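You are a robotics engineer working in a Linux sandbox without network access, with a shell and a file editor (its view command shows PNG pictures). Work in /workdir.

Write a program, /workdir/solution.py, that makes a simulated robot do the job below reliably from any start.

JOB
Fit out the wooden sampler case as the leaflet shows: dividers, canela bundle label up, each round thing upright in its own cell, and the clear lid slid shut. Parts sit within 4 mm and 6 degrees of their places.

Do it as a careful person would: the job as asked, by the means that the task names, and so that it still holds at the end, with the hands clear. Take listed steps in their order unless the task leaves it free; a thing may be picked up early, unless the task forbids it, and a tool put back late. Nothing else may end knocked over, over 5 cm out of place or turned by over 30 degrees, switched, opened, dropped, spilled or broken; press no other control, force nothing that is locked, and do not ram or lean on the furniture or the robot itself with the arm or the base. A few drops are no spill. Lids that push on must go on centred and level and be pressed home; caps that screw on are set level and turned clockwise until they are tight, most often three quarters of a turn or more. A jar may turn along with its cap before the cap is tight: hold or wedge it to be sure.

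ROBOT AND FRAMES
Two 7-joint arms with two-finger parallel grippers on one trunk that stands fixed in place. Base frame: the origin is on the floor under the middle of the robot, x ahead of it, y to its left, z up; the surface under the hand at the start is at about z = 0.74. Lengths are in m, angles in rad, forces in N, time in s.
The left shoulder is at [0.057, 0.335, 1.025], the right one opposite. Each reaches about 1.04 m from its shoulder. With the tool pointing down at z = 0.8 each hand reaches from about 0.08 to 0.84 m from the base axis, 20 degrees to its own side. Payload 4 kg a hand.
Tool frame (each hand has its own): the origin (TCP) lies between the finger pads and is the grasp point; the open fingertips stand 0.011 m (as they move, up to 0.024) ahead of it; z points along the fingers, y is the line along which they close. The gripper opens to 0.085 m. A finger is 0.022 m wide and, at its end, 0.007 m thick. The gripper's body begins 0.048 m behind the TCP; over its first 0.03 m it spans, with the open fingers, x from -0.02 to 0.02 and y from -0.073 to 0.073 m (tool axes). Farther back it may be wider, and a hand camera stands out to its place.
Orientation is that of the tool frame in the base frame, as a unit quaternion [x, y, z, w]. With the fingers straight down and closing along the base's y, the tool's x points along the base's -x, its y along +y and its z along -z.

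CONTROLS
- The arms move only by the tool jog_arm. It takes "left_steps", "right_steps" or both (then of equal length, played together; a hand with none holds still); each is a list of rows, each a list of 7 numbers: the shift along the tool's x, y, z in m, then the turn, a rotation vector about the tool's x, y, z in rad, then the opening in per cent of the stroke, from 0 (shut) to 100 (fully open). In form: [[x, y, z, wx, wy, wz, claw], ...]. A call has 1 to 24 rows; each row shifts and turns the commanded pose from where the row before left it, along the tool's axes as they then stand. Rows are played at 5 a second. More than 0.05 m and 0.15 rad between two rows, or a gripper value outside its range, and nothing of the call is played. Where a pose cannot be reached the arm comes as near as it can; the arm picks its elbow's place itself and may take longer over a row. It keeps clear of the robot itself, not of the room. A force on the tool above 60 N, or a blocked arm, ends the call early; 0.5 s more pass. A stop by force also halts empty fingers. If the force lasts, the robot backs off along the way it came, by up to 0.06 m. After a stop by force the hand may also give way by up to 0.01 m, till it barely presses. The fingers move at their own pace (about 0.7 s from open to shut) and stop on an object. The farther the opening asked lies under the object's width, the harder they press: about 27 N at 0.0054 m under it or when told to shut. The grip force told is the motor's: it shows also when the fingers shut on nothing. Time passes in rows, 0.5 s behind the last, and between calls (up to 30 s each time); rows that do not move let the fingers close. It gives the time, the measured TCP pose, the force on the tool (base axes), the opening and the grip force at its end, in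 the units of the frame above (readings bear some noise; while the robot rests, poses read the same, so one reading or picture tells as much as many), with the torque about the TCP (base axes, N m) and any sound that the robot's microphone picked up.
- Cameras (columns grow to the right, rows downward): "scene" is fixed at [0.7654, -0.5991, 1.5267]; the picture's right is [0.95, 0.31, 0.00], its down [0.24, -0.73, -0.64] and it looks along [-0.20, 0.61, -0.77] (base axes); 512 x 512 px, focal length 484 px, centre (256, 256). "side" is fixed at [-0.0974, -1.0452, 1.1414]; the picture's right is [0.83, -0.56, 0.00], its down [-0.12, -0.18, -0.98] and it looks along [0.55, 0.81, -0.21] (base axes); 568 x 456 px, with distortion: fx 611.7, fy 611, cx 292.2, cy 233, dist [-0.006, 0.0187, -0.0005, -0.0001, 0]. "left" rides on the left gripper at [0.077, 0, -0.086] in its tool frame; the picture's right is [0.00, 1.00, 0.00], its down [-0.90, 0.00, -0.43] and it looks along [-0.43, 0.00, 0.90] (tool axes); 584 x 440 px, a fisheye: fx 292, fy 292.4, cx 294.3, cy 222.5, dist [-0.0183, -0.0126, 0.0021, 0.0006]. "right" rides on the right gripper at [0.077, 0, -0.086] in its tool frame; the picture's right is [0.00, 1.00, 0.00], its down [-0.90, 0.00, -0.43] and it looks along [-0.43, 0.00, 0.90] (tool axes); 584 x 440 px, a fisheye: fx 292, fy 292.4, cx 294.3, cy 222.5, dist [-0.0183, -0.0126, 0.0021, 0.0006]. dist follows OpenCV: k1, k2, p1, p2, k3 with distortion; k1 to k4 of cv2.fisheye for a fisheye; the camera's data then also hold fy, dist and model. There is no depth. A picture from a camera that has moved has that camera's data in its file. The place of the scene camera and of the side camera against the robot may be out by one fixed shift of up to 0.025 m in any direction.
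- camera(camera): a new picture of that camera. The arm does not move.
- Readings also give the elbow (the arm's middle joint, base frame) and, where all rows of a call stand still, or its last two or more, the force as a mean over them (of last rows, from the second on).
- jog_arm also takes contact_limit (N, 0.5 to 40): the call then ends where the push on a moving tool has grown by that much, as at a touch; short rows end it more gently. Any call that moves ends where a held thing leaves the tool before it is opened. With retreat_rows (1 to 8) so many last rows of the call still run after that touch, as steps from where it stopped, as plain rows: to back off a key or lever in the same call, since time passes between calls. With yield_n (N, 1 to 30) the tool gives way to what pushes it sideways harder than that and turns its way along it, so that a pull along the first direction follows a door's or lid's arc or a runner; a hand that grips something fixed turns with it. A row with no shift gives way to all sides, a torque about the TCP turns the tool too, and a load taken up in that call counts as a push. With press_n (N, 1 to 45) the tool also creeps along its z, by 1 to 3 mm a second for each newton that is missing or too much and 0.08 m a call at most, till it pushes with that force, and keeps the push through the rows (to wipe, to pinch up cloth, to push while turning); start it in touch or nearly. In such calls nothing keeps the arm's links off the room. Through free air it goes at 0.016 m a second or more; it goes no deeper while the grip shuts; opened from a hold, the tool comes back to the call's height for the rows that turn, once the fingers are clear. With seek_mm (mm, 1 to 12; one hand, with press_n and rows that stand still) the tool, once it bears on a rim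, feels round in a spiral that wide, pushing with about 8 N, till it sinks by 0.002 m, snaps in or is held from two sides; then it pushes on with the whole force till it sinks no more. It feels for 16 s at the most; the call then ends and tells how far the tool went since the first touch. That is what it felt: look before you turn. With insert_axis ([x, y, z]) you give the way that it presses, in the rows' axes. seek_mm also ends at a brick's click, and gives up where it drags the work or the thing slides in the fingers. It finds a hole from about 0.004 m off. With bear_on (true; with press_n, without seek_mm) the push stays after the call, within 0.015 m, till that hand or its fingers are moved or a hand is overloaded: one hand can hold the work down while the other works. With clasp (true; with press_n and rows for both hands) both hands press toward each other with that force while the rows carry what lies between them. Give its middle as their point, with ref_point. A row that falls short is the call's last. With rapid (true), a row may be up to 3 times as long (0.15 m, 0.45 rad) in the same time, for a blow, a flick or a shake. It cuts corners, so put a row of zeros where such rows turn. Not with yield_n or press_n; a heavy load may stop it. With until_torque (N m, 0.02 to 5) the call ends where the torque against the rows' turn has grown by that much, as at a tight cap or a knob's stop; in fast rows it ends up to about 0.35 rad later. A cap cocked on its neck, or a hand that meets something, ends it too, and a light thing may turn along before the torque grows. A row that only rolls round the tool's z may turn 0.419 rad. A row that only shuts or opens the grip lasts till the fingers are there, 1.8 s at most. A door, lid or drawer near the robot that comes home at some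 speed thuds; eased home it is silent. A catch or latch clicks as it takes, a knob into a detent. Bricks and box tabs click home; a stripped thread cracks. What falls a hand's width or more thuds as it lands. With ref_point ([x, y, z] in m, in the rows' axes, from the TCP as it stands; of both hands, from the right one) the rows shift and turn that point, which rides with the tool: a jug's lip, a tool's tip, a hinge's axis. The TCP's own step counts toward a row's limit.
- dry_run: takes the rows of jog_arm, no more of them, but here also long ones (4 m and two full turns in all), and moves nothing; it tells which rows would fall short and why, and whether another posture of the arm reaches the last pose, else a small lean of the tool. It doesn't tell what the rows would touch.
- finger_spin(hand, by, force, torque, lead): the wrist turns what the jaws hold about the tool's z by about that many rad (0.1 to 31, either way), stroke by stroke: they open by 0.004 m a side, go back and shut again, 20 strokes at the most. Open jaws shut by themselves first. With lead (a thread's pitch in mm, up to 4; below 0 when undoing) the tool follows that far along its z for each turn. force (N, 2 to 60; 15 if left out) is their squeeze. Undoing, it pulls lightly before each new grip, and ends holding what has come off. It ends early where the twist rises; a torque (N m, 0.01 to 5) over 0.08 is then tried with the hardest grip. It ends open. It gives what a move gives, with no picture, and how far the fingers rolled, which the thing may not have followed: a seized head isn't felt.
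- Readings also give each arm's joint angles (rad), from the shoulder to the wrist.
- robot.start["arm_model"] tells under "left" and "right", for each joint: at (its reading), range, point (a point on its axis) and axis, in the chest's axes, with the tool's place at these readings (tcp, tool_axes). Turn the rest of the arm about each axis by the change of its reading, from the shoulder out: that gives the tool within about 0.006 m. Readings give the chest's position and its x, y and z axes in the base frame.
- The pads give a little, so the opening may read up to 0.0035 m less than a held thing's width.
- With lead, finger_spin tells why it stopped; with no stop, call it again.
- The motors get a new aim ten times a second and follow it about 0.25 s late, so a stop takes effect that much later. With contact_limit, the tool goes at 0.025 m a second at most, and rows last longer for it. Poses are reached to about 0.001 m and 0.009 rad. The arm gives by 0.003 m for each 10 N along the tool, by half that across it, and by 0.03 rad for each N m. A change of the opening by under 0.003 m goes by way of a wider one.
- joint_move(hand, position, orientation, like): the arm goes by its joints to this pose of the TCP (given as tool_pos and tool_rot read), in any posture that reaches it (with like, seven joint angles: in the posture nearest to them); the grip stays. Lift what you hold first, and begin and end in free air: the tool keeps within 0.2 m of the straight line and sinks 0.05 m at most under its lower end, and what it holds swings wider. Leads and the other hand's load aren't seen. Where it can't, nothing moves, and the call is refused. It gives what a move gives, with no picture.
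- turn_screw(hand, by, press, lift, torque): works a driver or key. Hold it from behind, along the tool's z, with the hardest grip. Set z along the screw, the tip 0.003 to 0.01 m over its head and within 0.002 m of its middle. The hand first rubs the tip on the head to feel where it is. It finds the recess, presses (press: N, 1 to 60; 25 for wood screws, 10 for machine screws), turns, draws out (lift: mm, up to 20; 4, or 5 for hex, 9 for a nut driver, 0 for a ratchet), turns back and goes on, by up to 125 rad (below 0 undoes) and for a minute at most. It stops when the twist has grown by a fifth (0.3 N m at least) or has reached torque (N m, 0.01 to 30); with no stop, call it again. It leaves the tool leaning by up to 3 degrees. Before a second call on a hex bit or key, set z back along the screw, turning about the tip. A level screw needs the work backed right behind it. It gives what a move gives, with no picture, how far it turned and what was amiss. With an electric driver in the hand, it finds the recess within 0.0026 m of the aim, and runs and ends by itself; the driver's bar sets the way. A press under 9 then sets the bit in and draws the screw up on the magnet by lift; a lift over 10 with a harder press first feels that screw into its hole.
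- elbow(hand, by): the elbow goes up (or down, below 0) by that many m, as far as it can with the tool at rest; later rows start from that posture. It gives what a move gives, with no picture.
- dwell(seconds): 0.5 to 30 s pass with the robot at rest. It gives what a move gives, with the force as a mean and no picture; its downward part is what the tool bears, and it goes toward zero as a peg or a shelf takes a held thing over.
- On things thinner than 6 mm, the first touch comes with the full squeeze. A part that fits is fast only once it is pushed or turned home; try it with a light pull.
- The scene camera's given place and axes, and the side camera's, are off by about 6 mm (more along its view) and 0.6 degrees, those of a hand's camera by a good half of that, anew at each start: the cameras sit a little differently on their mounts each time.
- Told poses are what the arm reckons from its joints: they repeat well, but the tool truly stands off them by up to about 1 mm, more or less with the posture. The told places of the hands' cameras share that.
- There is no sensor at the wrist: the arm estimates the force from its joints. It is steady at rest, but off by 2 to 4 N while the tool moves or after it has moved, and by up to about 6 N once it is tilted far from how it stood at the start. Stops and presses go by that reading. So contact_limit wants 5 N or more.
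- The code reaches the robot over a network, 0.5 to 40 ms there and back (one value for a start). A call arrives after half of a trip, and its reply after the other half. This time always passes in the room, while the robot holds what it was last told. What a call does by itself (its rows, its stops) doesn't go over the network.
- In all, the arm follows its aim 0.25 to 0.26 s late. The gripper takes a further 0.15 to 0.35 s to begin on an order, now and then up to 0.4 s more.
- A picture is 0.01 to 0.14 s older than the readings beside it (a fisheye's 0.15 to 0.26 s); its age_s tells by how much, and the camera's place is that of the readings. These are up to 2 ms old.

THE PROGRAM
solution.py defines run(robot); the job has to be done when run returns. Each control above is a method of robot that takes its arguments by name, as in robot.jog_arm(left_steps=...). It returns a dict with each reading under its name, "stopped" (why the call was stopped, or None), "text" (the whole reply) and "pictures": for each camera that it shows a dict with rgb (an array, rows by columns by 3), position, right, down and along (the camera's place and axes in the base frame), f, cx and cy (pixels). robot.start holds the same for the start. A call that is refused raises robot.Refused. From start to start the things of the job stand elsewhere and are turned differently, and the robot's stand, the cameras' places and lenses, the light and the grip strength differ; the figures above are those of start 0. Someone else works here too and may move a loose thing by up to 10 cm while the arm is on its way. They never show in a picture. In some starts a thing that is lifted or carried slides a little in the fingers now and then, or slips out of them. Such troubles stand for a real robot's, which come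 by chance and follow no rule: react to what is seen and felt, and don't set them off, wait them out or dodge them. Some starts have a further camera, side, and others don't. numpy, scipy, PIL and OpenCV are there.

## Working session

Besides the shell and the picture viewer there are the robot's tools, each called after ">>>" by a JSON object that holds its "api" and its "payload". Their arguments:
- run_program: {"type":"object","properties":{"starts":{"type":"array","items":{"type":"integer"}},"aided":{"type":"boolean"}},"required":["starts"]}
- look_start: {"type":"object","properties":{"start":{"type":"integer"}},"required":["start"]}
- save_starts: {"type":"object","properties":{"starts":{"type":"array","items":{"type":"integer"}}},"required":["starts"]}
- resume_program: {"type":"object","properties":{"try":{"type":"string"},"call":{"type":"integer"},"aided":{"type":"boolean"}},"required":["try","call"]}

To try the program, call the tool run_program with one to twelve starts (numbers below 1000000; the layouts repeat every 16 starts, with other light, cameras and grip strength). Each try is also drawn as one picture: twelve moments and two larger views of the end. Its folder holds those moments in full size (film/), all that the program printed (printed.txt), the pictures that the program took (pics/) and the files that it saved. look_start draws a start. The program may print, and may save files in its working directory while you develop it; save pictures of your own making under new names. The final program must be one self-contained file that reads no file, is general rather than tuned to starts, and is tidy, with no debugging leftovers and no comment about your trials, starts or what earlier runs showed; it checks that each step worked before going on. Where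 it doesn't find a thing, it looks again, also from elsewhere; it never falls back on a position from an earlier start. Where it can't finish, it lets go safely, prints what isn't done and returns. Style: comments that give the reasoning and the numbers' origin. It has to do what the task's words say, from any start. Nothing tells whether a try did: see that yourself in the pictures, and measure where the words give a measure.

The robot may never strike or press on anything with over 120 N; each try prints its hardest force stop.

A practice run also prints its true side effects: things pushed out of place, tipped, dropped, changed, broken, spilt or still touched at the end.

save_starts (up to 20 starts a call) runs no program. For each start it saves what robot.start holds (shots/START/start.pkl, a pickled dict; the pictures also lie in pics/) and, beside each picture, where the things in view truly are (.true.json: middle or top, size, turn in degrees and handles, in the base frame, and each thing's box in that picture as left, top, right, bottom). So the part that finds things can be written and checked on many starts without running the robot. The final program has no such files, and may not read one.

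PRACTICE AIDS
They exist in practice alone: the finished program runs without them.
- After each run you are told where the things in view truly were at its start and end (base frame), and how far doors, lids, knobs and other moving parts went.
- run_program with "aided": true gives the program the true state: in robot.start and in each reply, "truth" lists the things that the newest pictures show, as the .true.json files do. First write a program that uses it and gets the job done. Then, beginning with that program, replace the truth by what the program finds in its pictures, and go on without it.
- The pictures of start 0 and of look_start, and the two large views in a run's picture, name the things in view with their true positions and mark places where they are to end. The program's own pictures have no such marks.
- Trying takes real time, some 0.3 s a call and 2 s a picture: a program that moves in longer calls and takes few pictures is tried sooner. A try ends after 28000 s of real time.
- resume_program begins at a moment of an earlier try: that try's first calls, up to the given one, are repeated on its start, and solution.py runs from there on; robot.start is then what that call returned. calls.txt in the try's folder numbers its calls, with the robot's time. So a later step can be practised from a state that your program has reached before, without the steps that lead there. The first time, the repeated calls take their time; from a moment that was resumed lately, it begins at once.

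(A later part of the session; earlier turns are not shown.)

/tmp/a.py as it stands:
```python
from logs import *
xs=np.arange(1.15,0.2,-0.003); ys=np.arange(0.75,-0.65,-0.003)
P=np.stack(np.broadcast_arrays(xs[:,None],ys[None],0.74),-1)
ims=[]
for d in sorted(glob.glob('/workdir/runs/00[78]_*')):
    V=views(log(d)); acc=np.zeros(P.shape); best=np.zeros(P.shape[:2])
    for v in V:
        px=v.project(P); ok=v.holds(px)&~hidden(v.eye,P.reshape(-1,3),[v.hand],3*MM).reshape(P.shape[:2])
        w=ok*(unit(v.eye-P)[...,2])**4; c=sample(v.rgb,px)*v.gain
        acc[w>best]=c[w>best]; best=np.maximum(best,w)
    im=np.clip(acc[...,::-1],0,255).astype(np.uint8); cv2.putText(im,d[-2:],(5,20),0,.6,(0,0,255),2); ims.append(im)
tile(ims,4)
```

```bash
cd /workdir; cat src/b_camera.py src/b_fit.py
```

```text
# ---------------------------------------------------------------- pictures

# The hand camera in the tool frame, from the task: its axes are right, down and along.
CAMERA = np.eye(4)
CAMERA[:3] = np.c_[(0, 1, 0), (-0.9021, 0, -0.4315), (-0.4315, 0, 0.9021), (0.077, 0, -0.086)]
MAT_HUE = np.array([-0.19, -0.19])      # log(R/G) and log(B/G) of the green mat in white light
# A colour is (tint, spread, gloss). The tint is log(R/G), log(B/G) and log(G) less those of the mat,
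# as measured on the things themselves; gloss is how far toward white a highlight may pale it.
GREY = np.float32([0.21, 0.12, 0.3])
MAT = ((0, 0, -0.2), (0.1, 0.09, 0.9), 0)
BLACK = ((0.1, 0.1, -1.9), (0.6, 0.6, 0.7), 0)


class View:
    """One fisheye picture of a hand camera, with the way from the base frame into it."""

    def __init__(self, picture, tool, mount, gripper):
        self.tool, self.hand = tool, (gripper, tool)
        self.mount = mount          # shared with the arm, so a calibration reaches older views too
        self.matches = {}
        self.focal = np.array([picture['f'], picture['fy']])
        self.centre = np.array([picture['cx'], picture['cy']])
        self.dist = picture['dist']
        self.rgb = np.asarray(picture['rgb'], np.float32)
        # Colours are taken against the mat in the same picture, which cancels cast and exposure.
        log = np.log(cv2.GaussianBlur(self.rgb, (0, 0), 0.7) + 4)
        tint = np.dstack([log[..., 0] - log[..., 1], log[..., 2] - log[..., 1], log[..., 1]])
        some = tint[::3, ::3].reshape(-1, 3)
        some = some[some[:, 2] > np.log(45)]
        mat = np.r_[MAT_HUE, np.log(150)]
        for reach in (0.16, 0.12, 0.08):
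            near = some[np.linalg.norm(some[:, :2] - mat[:2], axis=1) < reach]
            if len(near) > 50:
                mat = np.median(near, 0)
        self.tint = (tint - mat).astype(np.float32)
        self.gain = 150 / np.exp(mat[2])

    @property
    def pose(self):
        return self.tool @ CAMERA @ nudge(self.mount)

    @property
    def eye(self):
        return self.pose[:3, 3]

    def bend(self, angle):
        k, square = self.dist, angle * angle
        return 1 + square * (k[0] + square * (k[1] + square * (k[2] + square * k[3])))

    def project(self, points):
        local = apply(inv(self.pose), points)
        side = np.maximum(np.hypot(local[..., 0], local[..., 1]), 1e-9)
        angle = np.minimum(np.arctan2(side, local[..., 2]), 1.5)
        return local[..., :2] * (angle * self.bend(angle) / side)[..., None] * self.focal + self.centre

    def on_plane(self, pixels, z):
        q = (pixels - self.centre) / self.focal
        angle = bent = np.maximum(np.linalg.norm(q, axis=-1, keepdims=True), 1e-9)
        for _ in range(6):
            angle = bent / self.bend(angle)
        rays = np.concatenate([q * np.sin(angle) / bent, np.cos(angle)], -1) @ self.pose[:3, :3].T
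        return self.eye + rays * (z - self.eye[2]) / np.minimum(rays[..., 2:], -1e-3)

    def holds(self, pixels, border=4):
        """Whether pixels lie in the picture and inside the lens's image circle."""
        size = np.array(self.rgb.shape[1::-1])
        return (np.all((pixels > border) & (pixels < size - 1 - border), -1)
                & (np.linalg.norm(pixels - self.centre, axis=-1) < size[0] / 2 - border))

    def likeness(self, colour):
        """Per pixel, 0 to 1, how well it matches a colour."""
        if colour not in self.matches:
            tint, spread, gloss = np.float32(colour[0]), np.float32(colour[1]), colour[2]
            off, paler = (self.tint - tint) / spread, (GREY - tint) / spread
            off -= np.clip(off @ paler / (paler @ paler + 1e-6), 0, gloss)[..., None] * paler
            self.matches[colour] = np.exp(-0.5 * np.sum(off * off, -1))
        return self.matches[colour]

    def free(self, solids):
        """Mask of the pixels that show neither the hand nor any of the solids."""
        mask = self.holds(np.indices(self.rgb.shape[:2])[::-1].transpose(1, 2, 0)).astype(np.uint8)
        for shape, T in [self.hand, *solids]:
            for part in shape.parts:
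                points = apply(T, part)
                ahead = unit(points - self.eye) @ self.pose[:3, 2] > 0.1
                if ahead.sum() > 2:
                    cv2.fillConvexPoly(mask, cv2.convexHull(np.int32(self.project(points[ahead]))), 0)
        return cv2.erode(mask, np.ones((5, 5))).astype(np.float32)


def sample(image, pixels):
    pixels = pixels.astype(np.float32)
    return cv2.remap(image, pixels[..., 0], pixels[..., 1], cv2.INTER_LINEAR, borderMode=cv2.BORDER_REPLICATE)


def hidden(eye, points, solids, grow):
    """Whether any of the (shape, pose) solids covers each point."""
    out = np.zeros(len(points), bool)
    for shape, T in solids:
        back = inv(T)
        out |= shape.blocks(apply(back, eye), apply(back, points), grow)
    return out


class Outline:
    """The edges that a shape at a pose shows in a view, and what the picture holds across each."""

    PITCH = 0.5     # px between the samples of a profile

    def __init__(self, view, shape, T, covers=(), reach=4, colour=None):
        self.view = view
        eye = apply(inv(T), view.eye)
        points, first, second = shape.edges
        sight = unit(eye - points)
        facing = np.c_[np.sum(sight * first, 1), np.sum(sight * second, 1)]
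        along = unit(np.cross(first, second))
        across = unit(np.cross(along, sight))
        across *= np.sign(np.sum(across * (first + second), 1))[:, None]
        rim = facing.min(1) < 0
        # A rounded edge shows its outline where the line of sight grazes it, a crease at its middle.
        shown = points + shape.bevel * (np.where(rim[:, None], across, unit(first + second)) - first - second)
        pixels = view.project(apply(T, shown))
        keep = (facing.max(1) > 0.08) & view.holds(pixels)
        keep[keep] = ~shape.blocks(eye, points[keep] + 0.2 * MM * (first + second)[keep])
        keep[keep] = ~hidden(view.eye, apply(T, (points + 3 * MM * sight)[keep]), covers, 1 * MM)
        self.points, self.pixels, across = shown[keep], pixels[keep], across[keep]
        self.count = len(self.points)
        self.normals = np.zeros((0, 2))
        self.offsets = np.arange(-reach, reach + 0.1, self.PITCH)
        self.strength = self.response = np.zeros((0, len(self.offsets)))
        self.outer = np.zeros(0, bool)
        if not self.count:
            return
        tangents = unit(view.project(apply(T, self.points + along[keep] * MM)) - self.pixels)
        self.normals = tangents[:, ::-1] * (1, -1)
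        outward = view.project(apply(T, self.points + across * MM)) - self.pixels
        self.normals *= np.sign(np.sum(self.normals * outward, 1))[:, None]
        beyond = self.points + across * 1.5 * MM
        self.outer = rim[keep] & ~shape.blocks(eye, eye + 3 * (beyond - eye))

        steps = np.arange(-reach - 2, reach + 2.1, self.PITCH)
        line = self.pixels[:, None] + steps[:, None] * self.normals[:, None]

        def profile(image):
            return np.mean([sample(image, line + k * tangents[:, None]) for k in (-2, -1, 0, 1, 2)], 0)

        colours = profile(view.rgb) * view.gain
        self.strength = np.linalg.norm(colours[:, 6:-2] - colours[:, 2:-6], axis=2)
        self.response = self.strength / (self.strength + 25)
        if colour:
            like = profile(view.likeness(colour))
            fall = np.clip(like[:, :-8] - like[:, 8:], 0, 1)
            self.response[self.outer] *= 0.3 + 2 * fall[self.outer]

    def shift(self, T):
        """How far (px) each edge point moves across its edge when the shape stands at T."""
        return np.sum((self.view.project(apply(T, self.points)) - self.pixels) * self.normals, 1)

    def rates(self, T, twists):
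        return np.array([self.shift(T @ nudge(t * 1e-2)) for t in twists]).T / 1e-2

    def found(self, within):
        """Offset (px) and weight of the picture's edge next to each expected one."""
        s = self.strength
        peak = (s[:, 1:-1] >= s[:, :-2]) & (s[:, 1:-1] > s[:, 2:])
        merit = peak * self.response[:, 1:-1] * np.exp(-0.5 * (self.offsets[1:-1] / within) ** 2)
        rows, k = np.arange(self.count), merit.argmax(1) + 1
        before, at, after = s[rows, k - 1], s[rows, k], s[rows, k + 1]
        fine = 0.5 * (before - after) / np.minimum(before - 2 * at + after, -1e-6)
        offset = self.offsets[k] + self.PITCH * np.clip(fine, -0.5, 0.5)
        weight = np.clip((at - 6) / 25, 0, 1) * (merit.max(1) > 0.02)
        return offset, weight


# ---------------------------------------------------------------- fitting shapes to pictures

def freedoms(**spans):
    """Twists in a thing's own frame, one per freedom, each as long as the range to be searched."""
    return np.array([np.eye(6)[('x', 'y', 'z', 'roll', 'pitch', 'yaw').index(name)] * span
                     for name, span in spans.items()])


def fit(views, shape, T, twists, colour, covers=(), outer_only=True):
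    """Move a shape within the twists' range until its edges lie on those in the views.

    Returns the pose and the share of its visible edges that the pictures bear out.
    """
    def outlines(reach):
        found = [Outline(v, shape, T, [v.hand, *covers], r, colour) for v, r in zip(views, reach)]
        return [o for o in found if o.count]

    # First by vote over a shrinking grid, which neighbouring edges cannot mislead ...
    scales = np.array([v.focal[0] / np.linalg.norm(apply(T, shape.middle) - v.eye) for v in views])
    extent = np.linalg.norm(twists[:, :3].sum(0)) + shape.radius * np.linalg.norm(twists[:, 3:].sum(0))
    grid = np.array(list(itertools.product(np.linspace(-1, 1, 9 if len(twists) < 4 else 7), repeat=len(twists))))
    size = 1.0
    while size * extent * scales.max() > 3:
        votes = -0.05 * np.sum(grid ** 2, 1)
        seen = outlines(np.ceil(np.minimum(size * extent * scales, 70)) + 2)
        for o in seen:
            use = np.flatnonzero(o.outer | (not outer_only))
            use = use[::1 + len(use) * len(seen) // 400]
            if len(use):
                shifts = o.rates(T, twists * size)[use]
                blur = max(0.7, np.median(np.linalg.norm(shifts, axis=1)) / 7) / o.PITCH
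                response = cv2.GaussianBlur(o.response[use] ** 2, (0, 1), blur) * np.sqrt(blur)
                index = np.clip((grid @ shifts.T - o.offsets[0]) / o.PITCH + 0.5, 0, len(o.offsets) - 1)
                votes += response[np.arange(len(use)), index.astype(int)].sum(1)
        T = T @ nudge(grid[votes.argmax()] @ twists * size)
        size /= 3
    # ... then by least squares, heeding stray edges less and less.
    agree = np.zeros(1)
    for within in (2.5, 1.5, 1.0):
        seen = outlines([5] * len(views))
        if not seen:
            break
        rates = np.concatenate([o.rates(T, twists) for o in seen])
        offsets, weights = np.concatenate([o.found(within) for o in seen], 1)
        use = np.concatenate([o.outer | (not outer_only) for o in seen])
        if use.sum() < 6:
            break
        step = np.zeros(len(twists))
        for _ in range(4):
            w = use * weights / (1 + ((rates @ step - offsets) / (within / 2)) ** 2)
            step = np.linalg.solve(rates.T @ (rates * w[:, None]) + np.eye(len(twists)), rates.T @ (w * offsets))
        T = T @ nudge(step @ twists)
        agree = (weights * (np.abs(rates @ step - offsets) < 1.2))[use]
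    return T, agree.mean()


class Overhead:
    """What the views show of a level plane, as a map over an area (x0, x1, y0, y1)."""

    CELL = 3 * MM

    def __init__(self, views, colour, height, area, known=()):
        self.xs, self.ys = np.arange(area[0], area[1], self.CELL), np.arange(area[2], area[3], self.CELL)
        plane = np.stack(np.broadcast_arrays(self.xs[:, None], self.ys[None], TABLE + height), -1)
        total = weight = np.zeros(plane.shape[:2])
        for view in views:
            pixels = view.project(plane)
            # Steep views count far more: they show tops, not sides.
            w = sample(view.free(known), pixels) * np.clip(unit(view.eye - plane)[..., 2], 0, 1) ** 4
            total, weight = total + w * sample(view.likeness(colour), pixels), weight + w
        self.seen = np.float32(weight > 0.03)
        self.match = np.float32(total / np.maximum(weight, 0.03)) * self.seen

    def sweep(self, face, yaws, allowed=None):
        """Best (score, pose) for a patch of the face's outline that matches inside and not around."""
        half = int((face.radius + np.linalg.norm(face.middle[:2]) + 18 * MM) / self.CELL)
        steps = np.arange(-half, half + 1) * self.CELL
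        square = np.stack(np.broadcast_arrays(steps[:, None], steps[None], face.middle[2]), -1)
        best = -1, None
        for yaw in yaws:
            turned = square @ pose(turn=yaw * UP)[:3, :3]
            A, b = face.planes[0]
            distance = (turned @ A[:-2].T - b[:-2]).max(-1)
            inside, around = (np.float32(m / m.sum()) for m in (distance < 0, np.abs(distance - 10 * MM) < 6 * MM))
            sums = [cv2.filter2D(image, -1, kernel, borderType=cv2.BORDER_CONSTANT) for image, kernel in
                    ((self.match, inside), (self.seen, inside), (self.match, around), (self.seen, around))]
            score = sums[0] / np.maximum(sums[1], 0.7) - sums[2] / np.maximum(sums[3], 0.3)
            if allowed is not None:
                score = score * allowed(self.xs[:, None], self.ys[None])
            i, j = np.unravel_index(score.argmax(), score.shape)
            if score[i, j] > best[0]:
                best = score[i, j], flat(self.xs[i], self.ys[j], yaw)
        return best
```

```bash
cd /workdir; cat src/c_arm.py
```

```text
# ---------------------------------------------------------------- the hand

STROKE = 85 * MM


def fingertip(opening):
    """How far the tips stand ahead of the TCP: they swing on 57.5 mm links, 11 mm open to 24 mm shut."""
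    return np.sqrt((57.5 * MM) ** 2 - (37 * MM - (STROKE - opening) / 2) ** 2) - 33 * MM


@functools.lru_cache(None)
def finger_shape(opening_mm):
    """Pads, finger backs and linkage: sizes from the task and from side views of the gripper."""
    inner, tip = opening_mm / 2, fingertip(opening_mm * MM) / MM
    prisms = [box(-31, 31, -40, 40, -100, -66), box(-20, 20, -inner - 8, inner + 8, -70, tip - 60)]
    for s in (-1, 1):
        prisms += [box(-11, 11, s * inner, s * (inner + 7.5), tip - 38, tip),
                   box(-7.5, 7.5, s * inner, s * (inner + 13.5), tip - 38, tip - 6.5),
                   box(-20, 20, s * (inner - 8), s * (inner + 16), tip - 62, tip - 38),
                   box(-15, 15, s * inner, s * max(inner + 32, 50), -95, tip - 44)]
    return Shape(prisms, step=5)


def fingers(opening):
    return finger_shape(int(round(np.clip(opening, 0, STROKE) / MM)))


# What lies behind the fingers: wrist, wrist joint, plug box, camera and camera bracket.
WRIST = Shape([drum(45, -265, -95, 12), drum(62, -350, -265, 12), box(-64, 0, -25, 25, -125, -82),
               box(0, 103, -24, 24, -135, -76), box(0, 92, -46, 46, -165, -135)], step=25)
# The open pads as the camera sees them; two boxes stand in for their rounded tips.
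OPEN_PADS = Shape([box(-half, half, s * 42.75, s * 49.6, -26, tip)
                   for s in (-1, 1) for half, tip in ((11, 7.5), (8, 10.8))], step=1.2,
                  trusted=lambda p: (p[:, 2] > 7.4) | ((np.abs(p[:, 1]) < 43) & (p[:, 2] > -22)))


def hand_pose(position, azimuth, tilt=0.0):
    """Fingers down, the camera on the side `azimuth`; a tilt above 0 leans the tips toward that side."""
    return pose(position, azimuth * UP) @ np.diag([1., -1., -1., 1.]) @ pose(turn=(0, tilt, 0))


def azimuth_of(T):
    return np.arctan2(T[0, 1], -T[1, 1])


class Setback(Exception):
    """A step did not go as planned; the caller looks again and tries anew."""


class Chain:
    """The arm's joints, from the model that the robot gives."""

    def __init__(self, start, side):
        model, chest = start['arm_model'][side], pose(start['chest position'])
        chest[:3, :3] = np.transpose(start['chest axes'])
        self.zero = np.array(model['at'])
        self.low, self.high = np.transpose(model['range'])
        self.points = apply(chest, model['point'])
        self.axes = unit(np.array(model['axis']) @ chest[:3, :3].T)
        self.tool = pose(model['tcp'])
        self.tool[:3, :3] = np.transpose(model['tool_axes'])
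        self.tool = chest @ self.tool

    def forward(self, joints):
        T, points, axes = np.eye(4), [], []
        for point, axis, angle in zip(self.points, self.axes, joints - self.zero):
            points.append(apply(T, point))
            axes.append(T[:3, :3] @ axis)
            step = pose(turn=axis * angle)
            step[:3, 3] = point - step[:3, :3] @ point
            T = T @ step
        return T @ self.tool, np.array(points), np.array(axes)

    def solve(self, goal, joints, free=np.ones(7)):
        """The least change of the joints that reaches the goal, as the robot does it; else None."""
        joints = np.array(joints, float)
        for _ in range(25):
            T, points, axes = self.forward(joints)
            error = np.r_[goal[:3, 3] - T[:3, 3], turn_of(goal @ inv(T))]
            if np.abs(error).max() < 3e-4:
                return joints
            J = np.c_[np.cross(axes, T[:3, 3] - points), axes].T * free
            change = J.T @ np.linalg.solve(J @ J.T + 1e-4 * np.eye(6), error)
            joints += change * min(1, 0.4 / np.abs(change).max())
        return None

    def allows(self, joints, margin=0.08):
        # Near a straight elbow (joint 4) the arm turns clumsy, so that one keeps a wider margin.
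        return (joints is not None and joints[3] > 0.3
                and np.all(joints > self.low + margin) and np.all(joints < self.high - margin))

    def upright(self, goal):
        """The posture for a goal with the elbow straight above the line from shoulder to hand."""
        reach = goal[:2, 3] - 0.3 * goal[:2, 2] - self.points[0, :2]
        heading = np.arctan2(reach[1], reach[0])
        guess = [heading, 0.6, 0, 1.3, 0, 1.25, wrap(azimuth_of(goal) - heading)]
        return self.solve(goal, guess, free=np.array([1, 1, 0, 1, 1, 1, 1]))


def glide(start, goal, pace=1.0, long_way=False):
    """Poses for rows from start to goal that set off and arrive gently."""
    spin = wrap(azimuth_of(goal) - azimuth_of(start))
    if long_way:
        spin -= 2 * np.pi * np.sign(spin)
    lean = turn_of(pose(turn=-spin * UP) @ goal @ inv(start))
    shift = goal[:3, 3] - start[:3, 3]
    # A row may take 0.05 m and 0.15 rad; the first and last two go at a third and two thirds.
    length = max(np.linalg.norm(shift) / 0.045, np.hypot(spin, np.linalg.norm(lean)) / 0.135) / pace
    count = int(np.ceil(length + min(2, 3 * length))) or 1
    speed = np.minimum(np.minimum(np.arange(1, count + 1), np.arange(count, 0, -1)), 3)
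    poses = []
    for u in np.cumsum(speed) / speed.sum():
        T = pose(turn=u * spin * UP) @ pose(turn=u * lean) @ start
        T[:3, 3] = start[:3, 3] + u * shift
        poses.append(T)
    return poses


class Arm:
    """One arm with its hand, its camera and what it holds."""

    def __init__(self, robot, side, room):
        self.robot, self.side, self.room = robot, side, room
        self.chain = Chain(robot.start, side)
        self.shoulder = self.chain.points[0, :2]
        self.mount = np.zeros(6)        # how the camera sits off its told place
        self.load = None
        self.grasp = np.eye(4)          # the load in the tool frame
        self.read(robot.start)
        self.aim = self.tool            # the commanded pose, which rows go on from
        self.claw = STROKE

    def read(self, reply):
        def reading(name):
            return np.array(reply[f'{self.side}_{name}'], float)

        quaternion = unit(reading('tool_rot'))
        angle = 2 * np.arccos(np.clip(quaternion[3], -1, 1))
        self.tool = pose(reading('tool_pos'), unit(quaternion[:3]) * angle)
        self.joints, self.force = reading('joint angles'), reading('ft_force')
        self.opening = float(reading('opening'))
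        if self.load:
            self.load.pose = self.tool @ self.grasp

    def play(self, poses, claw=None, rest=0, **options):
        """Send poses as rows, then `rest` still rows. Returns why the arm stopped early, or None."""
        self.claw = self.claw if claw is None else float(np.clip(claw, 0, STROKE))
        poses = list(poses)
        poses += [poses[-1] if poses else self.aim] * rest
        for first in range(0, len(poses), 24):
            rows = []
            for T in poses[first:first + 24]:
                rows.append([*np.round(twist_of(inv(self.aim) @ T), 7).tolist(), 100 * self.claw / STROKE])
                self.aim = T
            reply = self.robot.jog_arm(**{f'{self.side}_steps': rows}, **options)
            self.read(reply)
            if reply['stopped']:
                self.aim = self.tool
                return reply['stopped']
        return None

    def run(self, poses, claw=None, rest=0, **options):
        stop = self.play(poses, claw, rest, **options)
        if stop:
            raise Setback(f'the {self.side} arm stopped: {stop}')

    def move(self, goal, claw=None, rest=0, pace=1.0):
        self.run(glide(self.aim, goal, pace), claw, rest)

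    def grip(self, claw):
        self.run([], claw, rest=1)

    def look(self):
        """A picture, placed by the arm's own reading, which all moves refer to as well."""
        picture = self.robot.camera(camera=self.side)['pictures'][self.side]
        return View(picture, self.tool, self.mount, fingers(self.opening + 1 * MM))

    def settle(self, goal):
        """Friction leaves the joints up to 0.005 rad short, so aim off by what the reading lacks."""
        self.move(goal @ inv(self.tool) @ self.aim if self.near(goal, 5 * MM, 0.03) else goal, rest=2)
        for _ in range(5):
            if self.near(goal, 0.2 * MM, 0.0015):
                break
            self.move(goal @ inv(self.tool) @ self.aim, rest=2)

    def near(self, goal, shift, turn):
        error = np.abs(twist_of(inv(self.tool) @ goal))
        return error[:2].max() < shift and error[2] < 3 * shift and error[3:5].max() < 4 * turn and error[5] < turn

    def press(self, goal, limit=7, pace=0.1):
        """Move slowly and end at a touch of so many N. Returns how far (m) the tool stayed short."""
        stop = self.play(glide(self.aim, goal, pace), rest=1, contact_limit=limit)
        return np.linalg.norm(self.tool[:3, 3] - goal[:3, 3]) if stop else 0.0

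    def strain(self, T):
        """What a pose asks of the arm: near 0 if easy, infinite if it can't be taken."""
        # The wrist joint is 0.31 m behind the TCP; upper arm and forearm together span 0.735 m.
        wrist = T[:3, 3] - 0.31 * T[:3, 2] - self.chain.points[1]
        reach = np.linalg.norm(wrist)
        twist = abs(wrap(azimuth_of(T) - np.arctan2(wrist[1], wrist[0])))
        if not 0.26 < reach < 0.722 or twist > 150 * DEG:
            return np.inf
        return 20 * max(0, reach - 0.66) + 0.5 * reach + 0.05 * twist ** 2

    def points(self, T, opening):
        """Points on the hand and its load when the tool stands at T."""
        parts = [fingers(opening).skin, WRIST.skin]
        if self.load:
            parts.append(apply(self.grasp, self.load.shape.skin))
        return apply(T, np.concatenate(parts))

    def links(self, joints):
        """Points along forearm and wrist, for keeping the arms apart."""
        T, points, _ = self.chain.forward(joints)
        return np.r_[np.linspace(points[3], points[5], 6), np.linspace(points[5], T[:3, 3], 6),
                     [apply(T, (0.06, 0, -0.11))]]

    def passable(self, poses, opening):
        """Whether the joints can follow the poses and nothing stands in the way."""
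        other = self.room.arms[self.room.arms.index(self) - 1]
        others, joints = other.links(other.joints), self.joints
        # A start that is close to something must still be free to move away from it.
        margin = min(8 * MM, self.room.clearance(self.points(self.aim, opening), self.load) - 1.5 * MM)
        for T in poses:
            joints = self.chain.solve(T, joints)
            if not self.chain.allows(joints, margin=0.02):
                return False
            if np.linalg.norm(self.links(joints)[:, None] - others, axis=2).min() < 0.16:
                return False
            if self.room.clearance(self.points(T, opening), self.load) < margin:
                return False
        return True

    def above(self, T, height):
        """T, raised until all of hand and load are at least so high over the table."""
        lowest = self.points(T, 0)[:, 2].min()
        return lifted(T, max(0, TABLE + height - lowest))

    def travel(self, goal, claw=None, rest=0, height=0.07):
        """Go over the top of things to a goal in free air. The case, the tallest, is 56 mm high."""
        opening = max(self.opening, self.claw if claw is None else claw)
        for attempt in range(2):
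            start, end = self.above(self.aim, height), self.above(goal, height)
            hubs = [end[:3, 3], start[:3, 3], (0.48, 0.5 * self.shoulder[1], max(start[2, 3], end[2, 3]))]
            routes = [[start, end]]
            # Else turn the hand in one place, where there is room for the camera to swing.
            for hub, (a, b) in itertools.product(hubs, [(start.copy(), end.copy())]):
                a, b = a.copy(), b.copy()
                a[:3, 3] = b[:3, 3] = hub
                routes.append([start, a, b, end])
            for route, long_way in itertools.product(routes, (False, True)):
                poses = []
                for a, b in zip([self.aim] + route, route + [goal]):
                    if not np.allclose(a, b, atol=1e-4):
                        turns = abs(wrap(azimuth_of(a) - azimuth_of(b))) > 0.05
                        poses += glide(a, b, long_way=long_way and turns)
                if self.passable(poses, opening):
                    return self.run(poses, claw, max(rest, not poses))
            if attempt or not self.straighten():
                raise Setback(f'no free way for the {self.side} arm')

    def straighten(self):
        """Put the elbow back on top: rows let it drift, and the joints' ranges then run out."""
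        self.move(self.above(self.aim, 0.09))
        joints = self.chain.upright(self.aim)
        if not self.chain.allows(joints) or np.abs(joints - self.joints).max() < 0.15:
            return False
        turn = turn_of(self.aim)
        angle = np.linalg.norm(turn)
        reply = self.robot.joint_move(
            hand=self.side, position=self.aim[:3, 3].tolist(), like=joints.tolist(),
            orientation=[*(unit(turn) * np.sin(angle / 2)).tolist(), float(np.cos(angle / 2))])
        self.read(reply)
        return True
```

```bash
cd /workdir; cat src/d_things.py
```

```text
# ---------------------------------------------------------------- the kit
# Sizes (mm) were measured on the parts. The case's frame is that of the leaflet's view from above:
# x to the right, y to the back, z up from the table. The lid comes in over the low front wall.

WOOD = ((0.62, -0.2, -0.6), (0.17, 0.2, 0.8), 0.2)
FLOOR, RIB_TOP, LEDGE, RIM = 6 * MM, 27 * MM, 46 * MM, 56 * MM


def case_shape():
    prisms = [box(-102, 102, -84, 84, 0, 6), box(-102, 102, 76, 84, 0, 56), box(-102, 102, -84, -76, 0, 46)]
    for s in (-1, 1):       # side wall up to the ledge, the groove's outer cheek, the lip over the groove
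        prisms += [box(s * 94, s * 102, -84, 84, 0, 46), box(s * 98, s * 102, -84, 84, 0, 56),
                   box(s * 94, s * 102, -64, 84, 50, 56)]
    return Shape(prisms, bevel=0.3)


CASE = case_shape()


def calibrate(groups, arms):
    """Find how each hand camera really sits, from the open pads and from the case.

    The pads tie the camera to the tool, the case's level rim of known size fixes its lean.
    `groups` are [views, pose]: views between which the case did not move. Returns the misfit.
    """
    def settle(x):
        for arm, mount in zip(arms, x[:12].reshape(2, 6)):
            arm.mount[:] = mount
        return [T @ flat(*step, z=0) for (_, T), step in zip(groups, x[12:].reshape(-1, 3))]

    def misfits(x):
        poses = settle(x)
        # The task puts the cameras about 3.5 mm and 0.35 degrees off.
        return np.concatenate([(o.shift(o.view.tool if k is None else poses[k]) - offset) * weight
                               for o, k, offset, weight in edges] + [x[:12] / np.tile(np.repeat([3 * MM, 0.3 * DEG], 3), 2)])

    x = np.r_[arms[0].mount, arms[1].mount, np.zeros(3 * len(groups))]
    for within in (1.5, 1.0) if x.any() else (10, 6, 4, 2.5, 1.5, 1.0):
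        edges = []
        for k, T in enumerate(settle(x)):
            for view in groups[k][0]:
                for o, key in ((Outline(view, CASE, T, [view.hand], 2 * within + 2, WOOD), k),
                               (Outline(view, OPEN_PADS, view.tool, (), 2 * within + 2, BLACK), None)):
                    if o.count:
                        offset, weight = o.found(within)
                        edges.append((o, key, offset, weight * o.outer))
        solution = least_squares(misfits, x, loss='cauchy', f_scale=within / 2, x_scale=MM, max_nfev=6)
        x = solution.x
    for group, T in zip(groups, settle(x)):
        group[1] = T
    return solution.cost / sum(weight.sum() for *_, weight in edges)


class Thing:
    """Something in the room: `face` is the level patch it is searched by, `look` the edges it is fitted by."""

    def __init__(self, name, shape, colour=None, face=None, look=None, place=None, period=np.pi):
        self.name, self.shape, self.colour = name, shape, colour
        self.face = face and Shape([face])
        self.look = look or shape
        self.place = place and pose((place[0] * MM, place[1] * MM, place[2] * MM), place[3] * DEG * UP)
        self.period = period        # the turn after which it looks the same; 0 for round things
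        self.pose = None

    @property
    def height(self):
        return self.shape.skin[:, 2].max()

    def turns(self):
        """The turns about its own axis that change nothing."""
        return [pose(turn=a * UP) for a in np.arange(0, 6.28, self.period or 7.5 * DEG)]

    def slack(self, shift, turn):
        """The freedoms of a thing that stands on a level surface."""
        return freedoms(x=shift, y=shift, yaw=turn) if self.period else freedoms(x=shift, y=shift)


def divider(name, length, place):
    prism = box(-length / 2, length / 2, -2, 2, 0, 24)
    return Thing(name, Shape([prism], bevel=0.3, step=3, least=6), ((0.42, -0.16, -0.3), (0.1, 0.12, 0.5), 0.3), place=place)


def pot(name, diameter, height, tint, cell, spread=(0.13, 0.13, 0.45), gloss=0.55):
    prism = drum(diameter / 2, 0, height)
    rim = Shape([prism], bevel=0.8, step=2.5, trusted=lambda points: points[:, 2] > 1)
    return Thing(name, Shape([prism], step=6), (tint, spread, gloss), prism, rim, (*cell, 6, 0), period=0)


class Room:
    """What is known of the table and the things on it."""

    def __init__(self):
        self.arms = []
        self.area = None            # the mat: x0, x1, y0, y1
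        self.walls = Thing('walls', None)
        self.case = Thing('case', CASE, WOOD, box(-102, 102, -84, 84, 0, 50), period=2 * np.pi)
        # The leaflet leans away on a stand; a wedge holds both. It is found by its bottom edge.
        wedge = Shape([([(-3, 0), (196, 0), (196, 270)], -213, 213)], step=20, axes=np.roll(np.eye(3), 1, 1))
        self.leaflet = Thing('leaflet', wedge, (tuple(GREY), (0.07, 0.07, 0.45), 0), box(-210, 210, 0, 24, 0, 1))
        block = box(-40, 40, -70, 70, 0, 17)
        self.holder = Thing('divider holder', Shape([block]), ((0.48, -0.02, -0.8), (0.12, 0.12, 0.45), 0), block)
        bar = box(-87.5, 87.5, -14.5, 14.5, 0, 34)
        self.bundle = Thing('canela bundle', Shape([bar], bevel=3), ((0.29, 0.09, 0), (0.09, 0.07, 0.35), 0), bar,
                            place=(0, 57, 6, 0))
        # In the order of the leaflet, which is also that of their slots in the holder.
        self.dividers = [divider('plain long divider', 185, (0, 36, 6, 0)),
                         divider('slotted long divider', 185, (0, -21, 6, 0)),
                         divider('left short divider', 109, (-32, -21, 6, 90)),
                         divider('right short divider', 109, (32, -21, 6, 90))]
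        self.pots = [pot('copal tin', 38, 33, (-0.54, 0.34, 0.1), (-64, 7.5)),
                     pot('mirra tin', 38, 33, (0.38, -1.05, 0.1), (0, 7.5), spread=(0.11, 0.25, 0.45), gloss=0.65),
                     pot('rosa tin', 38, 33, (0.85, 0.42, -0.25), (64, 7.5), spread=(0.13, 0.09, 0.45)),
                     pot('champa tub', 36, 37, (-0.22, -0.17, 0.3), (-64, -49.5), spread=(0.08, 0.08, 0.35), gloss=0.1),
                     pot('clay burner', 40, 30, (0.8, -0.28, -0.55), (0, -49.5), spread=(0.09, 0.09, 0.6), gloss=0.1),
                     pot('pino tub', 36, 37, (0.68, 0.75, -0.4), (64, -49.5), gloss=0.15)]
        # The clear plate barely shows, so the lid is followed by its handle, which is its origin.
        handle = box(-36, 36, -8, 8, 2.5, 18)
        self.lid = Thing('lid', Shape([handle, box(-96, 96, -8, 150, 0, 2.5)]), ((0.52, -0.14, -0.3), (0.13, 0.13, 0.55), 0),
                         handle, Shape([handle], bevel=1, step=2), place=(0, -76, 46, 0), period=2 * np.pi)
        self.parts = [self.bundle, *self.dividers, *self.pots, self.lid]
        self.things = [self.walls, self.leaflet, self.case, self.holder, *self.parts]

    def solids(self, *skip):
        return [(t.shape, t.pose) for t in self.things if t.pose is not None and t not in skip]

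    def clearance(self, points, *skip):
        """The least distance from the points to any known thing, up to 30 mm."""
        least = 30 * MM
        for shape, T in self.solids(*skip):
            local = apply(inv(T), points)
            near = local[np.linalg.norm(local - shape.middle, axis=1) < shape.radius + least]
            if len(near):
                least = min(least, shape.distance(near).min())
        return least

    def map_table(self, views):
        """The green mat covers the table, and the room's walls rise at its left and far edges."""
        mat = Overhead(views, MAT, 0, (0.15, 1.25, -0.75, 0.8))
        green = mat.match > 0.35
        rows, columns = (np.flatnonzero(count > 0.3 * count.max()) for count in (green.sum(1), green.sum(0)))
        self.area = np.r_[mat.xs[rows[[0, -1]]], mat.ys[columns[[0, -1]]]]
        far, left = self.area[[1, 3]] / MM
        self.walls.shape = Shape([box(0, 1500, left, 1200, 0, 900), box(far, 1500, -1200, 1200, 0, 900)], step=500)
        self.walls.pose = flat(0, 0)

    def search(self, thing, views, yaws=None, skip=()):
        """The best match for a thing anywhere on the table that other things don't account for."""
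        if yaws is None:
            yaws = np.arange(0, 180, 6) * DEG if thing.period else [0]
        plane = Overhead(views, thing.colour, thing.face.skin[:, 2].max(), self.area + (-0.02, 0, -0.02, 0),
                         self.solids(thing, self.walls, *skip))
        return plane.sweep(thing.face, yaws)

    def refit(self, thing, views, T, twists, outer_only=True):
        return fit(views, thing.look, T, twists, thing.colour, self.solids(thing, self.walls, self.lid), outer_only)

    def find(self, thing, views):
        """Search the table for a thing that stands on it. Returns its pose or None."""
        carried = self.inside(thing)
        score, T = self.search(thing, views, skip=carried)
        if score < 0.25:
            return None
        if thing.pose is not None:
            T = nearest(T, thing.pose, thing.period and np.pi)
        T, agree = fit(views, thing.look, T, thing.slack(15 * MM, 7 * DEG), thing.colour,
                       self.solids(thing, self.walls, self.lid, *carried))
        return T if agree > 0.3 else None

    def inside(self, thing):
        """The parts that stand in the case or in the holder."""
        if thing.pose is None or thing not in (self.case, self.holder):
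            return []
        bounds = thing.shape.skin.max(0)[:2]
        return [p for p in self.parts if p.pose is not None and all(p is not arm.load for arm in self.arms)
                and np.all(np.abs(apply(inv(thing.pose), p.pose[:3, 3])[:2]) < bounds)]

    def put(self, thing, T):
        """Note a thing's pose; what stands in it goes along."""
        for part in self.inside(thing):
            part.pose = T @ inv(thing.pose) @ part.pose
        thing.pose = T

    def fill_holder(self, views):
        """The four slots are 36 mm apart and 9 mm deep; the long dividers show which end is which."""
        def standing(T):
            return [T @ pose((0, (54 - 36 * k) * MM, 8 * MM)) for k in range(4)]

        def support(T):
            return sum(fit(views, d.look, slot, freedoms(y=2 * MM), d.colour)[1]
                       for d, slot in zip(self.dividers[:2], standing(T)))

        self.holder.pose = max((self.holder.pose @ turn for turn in self.holder.turns()), key=support)
        for part, slot in zip(self.dividers, standing(self.holder.pose)):
            part.pose = slot

    def plate_contrast(self, views, T):
        """How much greyer the mat is just inside than just outside the rim of a lid plate at T."""
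        along = np.linspace(0.1, 0.9, 30)[:, None]
        corners = np.array([(-96, -8, 2), (-96, 150, 2), (96, 150, 2), (96, -8, 2)]) * MM
        steps = []
        for view, (a, b) in itertools.product(views, zip(corners, corners[1:])):
            inward = unit(np.cross(b - a, UP))
            pixels = view.project(apply(T, np.array([a + along * (b - a) + k * MM * inward for k in (3, 5, -3, -5)])))
            tint = sample(view.tint, pixels) @ np.float32([0.7, 0.5, 0.3])
            clear = sample(view.free(self.solids(self.lid, self.walls)), pixels).min(0) > 0.9
            steps += list((tint[:2].mean(0) - tint[2:].mean(0))[clear])
        return np.mean(np.clip(steps, -0.1, 0.1)) if len(steps) > 20 else 0.0


def nearest(T, other, period):
    """T, turned about its own axis by whole periods (freely if 0) to come closest to the other."""
    turn = yaw_of(inv(T) @ other)
    return T @ pose(turn=(turn - wrap(turn, period) if period else turn) * UP)
```

```bash
cd /workdir; for f in dev/build.py dev/fake.py dev/logs.py dev/m_survey.py dev/rec.py dev/a.py dev/mont.py; do echo "#### $f"; cat $f; done; nproc; free -g; ls runs/007_start32; cat shots/0/pics/000_scene.true.json | head -c 3000
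```

```text
#### dev/build.py
"""build.py [main.py]: concatenates src/*.py (+ a dev main and the recorder) into solution.py"""
import sys,glob
final=len(sys.argv)<2
s=''.join(open(f).read() for f in sorted(glob.glob('/workdir/src/*.py')))
if not final:
    for f in sys.argv[1:]: s+='\n\n'+open(f).read()
    s+='\n\n'+open('/workdir/dev/rec.py').read()
open('/workdir/solution.py','w').write(s)
#### dev/fake.py
"""A kinematics-only stand-in for the robot, for catching errors offline."""
import sys,pickle,numpy as np
from scipy.spatial.transform import Rotation as Rot
def lib(*extra):
    import glob
    g={'__name__':'sol'}; 
    for f in sorted(glob.glob('/workdir/src/*.py'))+list(extra): exec(compile(open(f).read(),f,'exec'),g)
    return g
class Fake:
    class Refused(Exception): pass
    def __init__(s,start,g):
        s.start=start; s.g=g; s.st={k:v for k,v in start.items() if k not in('pictures',)}; s.ch={h:g['Chain'](start,h) for h in('left','right')}; s.t=0
    def T(s,h): return s.g['pose'](s.st[h+'_tool_pos'],Rot.from_quat(s.st[h+'_tool_rot']).as_rotvec())
    def put(s,h,T,q):
        s.st[h+'_tool_pos']=T[:3,3]; s.st[h+'_tool_rot']=Rot.from_matrix(T[:3,:3]).as_quat(); s.st[h+'_joint angles']=q
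    def jog_arm(s,**kw):
        for h in('left','right'):
            for r in kw.get(h+'_steps',[]):
                assert np.linalg.norm(r[:3])<=0.05 and np.linalg.norm(r[3:6])<=0.15,r
                T=s.T(h)@s.g['nudge'](r[:6]); q=s.ch[h].solve(T,s.st[h+'_joint angles']); assert q is not None; s.put(h,T,q); s.t+=.2; s.st[h+'_opening']=r[6]*.00085
        s.t+=.5; s.st['t']=s.t; return dict(s.st)
    def joint_move(s,hand,position,orientation,like):
        s.put(hand,s.g['pose'](position,Rot.from_quat(orientation).as_rotvec()),like); return dict(s.st)
    def camera(s,camera): return {'pictures':s.start['pictures']}
if __name__=='__main__':
    np.set_printoptions(precision=3,suppress=True,linewidth=170)
    g=lib(sys.argv[1])
    for n in map(int,sys.argv[2:]):
        r=Fake(pickle.load(open(f'/workdir/shots/{n}/start.pkl','rb')),g); g['run'](r); print(n,'t',r.t)
#### dev/logs.py
import sys,glob,pickle
sys.path.insert(0,'/workdir/dev')
import numpy as np, cv2
from fake import lib
from scipy.spatial.transform import Rotation as Rot
np.set_printoptions(precision=3,suppress=True,linewidth=170)
G=lib(); globals().update({k:v for k,v in G.items() if not k.startswith('__')})
def log(d):
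    L=pickle.load(open((d if '/' in d else glob.glob(f'/workdir/runs/{d}*')[0])+'/log.pkl','rb'))
    for _,_,out in L:
        for p in out.get('pictures',{}).values():
            if p['rgb'].ndim<3: p['rgb']=cv2.imdecode(p['rgb'],1)
    return L
class A0:
    def __init__(s): s.mount=np.zeros(6)
ARMS={'right':A0(),'left':A0()}
def views(L,start=True):
    """[(call number, side, View)] with .truth and .opening"""
    out=[]; st=None
    for a in ARMS.values(): a.mount=np.zeros(6)
    for i,(n,kw,r) in enumerate(L):
        if 'left_tool_pos' in r: st=r
        for h,p in r.get('pictures',{}).items():
            if h in('left','right') and (start or i):
                v=View(p,pose(st[h+'_tool_pos'],Rot.from_quat(st[h+'_tool_rot']).as_rotvec()),ARMS[h].mount,fingers(st[h+'_opening']+MM)); v.opening=st[h+'_opening']; v.truth=r.get('truth'); v.side=h; v.n=i
                out.append(v)
    return out
def truths(L):
    T={}
    for n,kw,r in L:
        k=0
        for t in r.get('truth') or []:
            T.setdefault(t['name'],[]).append(t)
    return T
def bgr(v,g=0.7): return np.clip(255*(v.rgb[...,::-1]/255)**g,0,255).astype(np.uint8)
def dots(im,v,shape,T,scale=1,col=(255,0,255),covers=()):
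    o=Outline(v,shape,T,covers)
    for p in o.pixels: cv2.circle(im,tuple(np.int32(((p+.5)*scale-.5)*16)),10,col,-1,cv2.LINE_AA,4)
def tile(ims,cols,f='/tmp/m.png',scale=1):
    h=max(i.shape[0] for i in ims); w=max(i.shape[1] for i in ims)
    ims=[cv2.copyMakeBorder(i,0,h-i.shape[0],0,w-i.shape[1],0) for i in ims]; ims+=[ims[0]*0]*(-len(ims)%cols)
    im=np.vstack([np.hstack(ims[k:k+cols]) for k in range(0,len(ims),cols)])
    cv2.imwrite(f,cv2.resize(im,None,fx=scale,fy=scale,interpolation=cv2.INTER_AREA) if scale!=1 else im)
#### dev/m_survey.py
class Room:
    def clearance(s,P,skip=None): return 1
def run(robot):
    room=Room(); R=Arm(robot,'right',room); L=Arm(robot,'left',room); room.arms=[R,L]
    R.travel(hand_pose((0.56,-0.2,1.05),np.pi/2)); R.straighten(); R.run([],rest=2); R.look()
    L.travel(hand_pose((0.56,0.28,1.05),-np.pi/2)); L.straighten(); L.run([],rest=2); L.look()
    L.travel(hand_pose((0.55,0.28,1.05),0),rest=2); L.look()
    L.travel(hand_pose((0.41,0.38,1.05),0))
    R.travel(hand_pose((0.58,-0.05,1.05),0),rest=2); R.look()
#### dev/rec.py
import pickle, traceback
np.set_printoptions(precision=3, suppress=True, linewidth=170)
class Rec:
    def __init__(s, robot):
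        s.r=robot; s.start=robot.start; s.Refused=robot.Refused; s.log=[('start',None,robot.start)]; s.t=0
    def __getattr__(s,name):
        def call(**kw):
            out=getattr(s.r,name)(**kw); s.log.append((name,kw,out)); s.t=out.get('t',s.t); return out
        return call
_run=run
def run(robot):
    global REC
    REC=Rec(robot)
    try: _run(REC)
    except Exception: traceback.print_exc(); print(traceback.format_exc())
    finally:
        for _,_,out in REC.log:
            for p in out.get('pictures',{}).values(): p['rgb']=cv2.imencode('.png',np.asarray(p['rgb']))[1]
        pickle.dump(REC.log,open('log.pkl','wb'))
        print('calls',len(REC.log),'t',REC.t)
#### dev/a.py
from logs import *
import time
for d in sorted(glob.glob('/workdir/runs/00[78]_*')):
    L=log(d); T=truths(L); V=views(L); t0=time.time(); R=Room(); out=[]; arms=list(ARMS.values())
    R.map_table(V)
    for th in [R.case,R.leaflet,R.holder,*R.pots,R.bundle,R.lid]:
        if th is R.leaflet: th.pose=R.search(th,V,np.arange(-99,-80,1.5)*DEG)[1]; continue
        th.pose=R.find(th,V)
        if th is R.case: g=[[V,th.pose]]; calibrate(g,arms); th.pose=g[0][1]
        if th is R.holder: R.fill_holder(V)
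    t=T['clear sliding lid'][0]; F=nearest(R.lid.pose,flat(0,0,t['yaw']*DEG),np.pi)
    sup=[sum(fit(V, dv.look, R.holder.pose@tt@pose((0,(54-36*k)*MM,.008)), freedoms(y=2 * MM), dv.colour)[1] for k,dv in enumerate(R.dividers[:2])) for tt in R.holder.turns()]
    print(d[-2:],(R.dividers[0].pose[:3,3]-T['plain long divider'][0]['centre'])[:2]*1e3,np.array(sup),'lid %.3f %.3f'%(R.plate_contrast(V,F),R.plate_contrast(V,F@pose(turn=UP*np.pi))))
#### dev/mont.py
import sys
from PIL import Image
out=sys.argv[1]; cols=int(sys.argv[2]); sc=float(sys.argv[3])
ims=[Image.open(f).convert('RGB') for f in sys.argv[4:]]
ims=[im.resize((int(im.width*sc),int(im.height*sc)),Image.LANCZOS) for im in ims]
w=max(i.width for i in ims);h=max(i.height for i in ims)
M=Image.new('RGB',(w*cols,h*((len(ims)+cols-1)//cols)))
for i,im in enumerate(ims): M.paste(im,((i%cols)*w,(i//cols)*h))
M.save(out)
2
               total        used        free      shared  buff/cache   available
Mem:               3           0           3           0           0           3
Swap:              0           0           0
calls.txt
film
film.png
log.pkl
pics
printed.txt
solution.py
{"time_s": 0.0, "things": [{"name": "wooden sampler case", "centre": [0.62, 0.006, 0.768], "size": [0.204, 0.168, 0.056], "yaw": 24.0, "tilt": 0, "foot_top_z": [0.74, 0.796], "box": [231, 223, 343, 310]}, {"name": "plain long divider", "centre": [0.706, 0.334, 0.76], "size": [0.185, 0.004, 0.024], "yaw": -83.0, "tilt": 0, "foot_top_z": [0.748, 0.772], "box": [351, 150, 359, 206]}, {"name": "slotted long divider", "centre": [0.67, 0.33, 0.76], "size": [0.185, 0.004, 0.024], "yaw": -83.0, "tilt": 0, "foot_top_z": [0.748, 0.772], "box": [335, 148, 345, 204]}, {"name": "short divider", "centre": [0.634, 0.326, 0.76], "size": [0.109, 0.004,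 0.024], "yaw": -83.0, "tilt": 0, "foot_top_z": [0.748, 0.772], "box": [322, 155, 329, 191]}, {"name": "short divider", "centre": [0.598, 0.322, 0.76], "size": [0.109, 0.004, 0.024], "yaw": -83.0, "tilt": 0, "foot_top_z": [0.748, 0.772], "box": [307, 153, 315, 189]}, {"name": "copal resin tin", "centre": [0.511, 0.448, 0.756], "size": [0.038, 0.038, 0.033], "yaw": 83.0, "tilt": 0, "foot_top_z": [0.74, 0.773], "box": [283, 127, 298, 145]}, {"name": "mirra resin tin", "centre": [0.421, 0.231, 0.756], "size": [0.038, 0.038, 0.033], "yaw": -120.0, "tilt": 0, "foot_top_z": [0.74, 0.773], "box": [223, 170, 239, 190]}, {"name": "rosa resin tin", "centre": [0.437, 0.092, 0.756], "size": [0.038, 0.038, 0.033], "yaw": -15.0, "tilt": 0, "foot_top_z": [0.74, 0.773], "box": [207, 209, 225, 231]}, {"name": "champa cone tub", "centre": [0.539, 0.172, 0.758], "size": [0.036, 0.036, 0.037], "yaw": -95.0, "tilt": 0, "foot_top_z": [0.74, 0.777], "box": [262, 195, 278, 217]}, {"name": "clay cone burner", "centre": [0.484, 0.339, 0.755], "size": [0.04, 0.04, 0.03], "yaw": 93.0, "tilt": 0, "foot_top_z": [0.74, 0.77], "box": [261, 149, 277, 168]}, {"name": "pino cone tub", "centre": [0.776, 0.377, 0.758], "size": [0.036, 0.036, 0.037], "yaw": 115.0, "tilt": 0, "foot_top_z": [0.74, 0.777], "box": [378, 162, 395, 183]}, {"name": "canela bar bundle", "centre": [0.761, -0.205, 0.757], "size": [0.029, 0.175, 0.034], "yaw": -86.0, "tilt": 0, "foot_top_z": [0.74, 0.774], "box": [276, 356, 380, 400]}, {"name": "clear sliding lid", "centre": [0.531, -0.276, 0.749], "size": [0.192, 0.158, 0.018], "yaw": 123.0, "tilt": 0, "foot_top_z": [0.74, 0.758], "box": [140, 325, 247, 443]}, {"name": "divider holder", "centre": [0.652, 0.328, 0.748], "size": [0.08, 0.14, 0.017], "yaw": -83.0, "tilt": 0, "foot_top_z":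 [0.74, 0.757], "box": [302, 161, 362, 194]}]}
```

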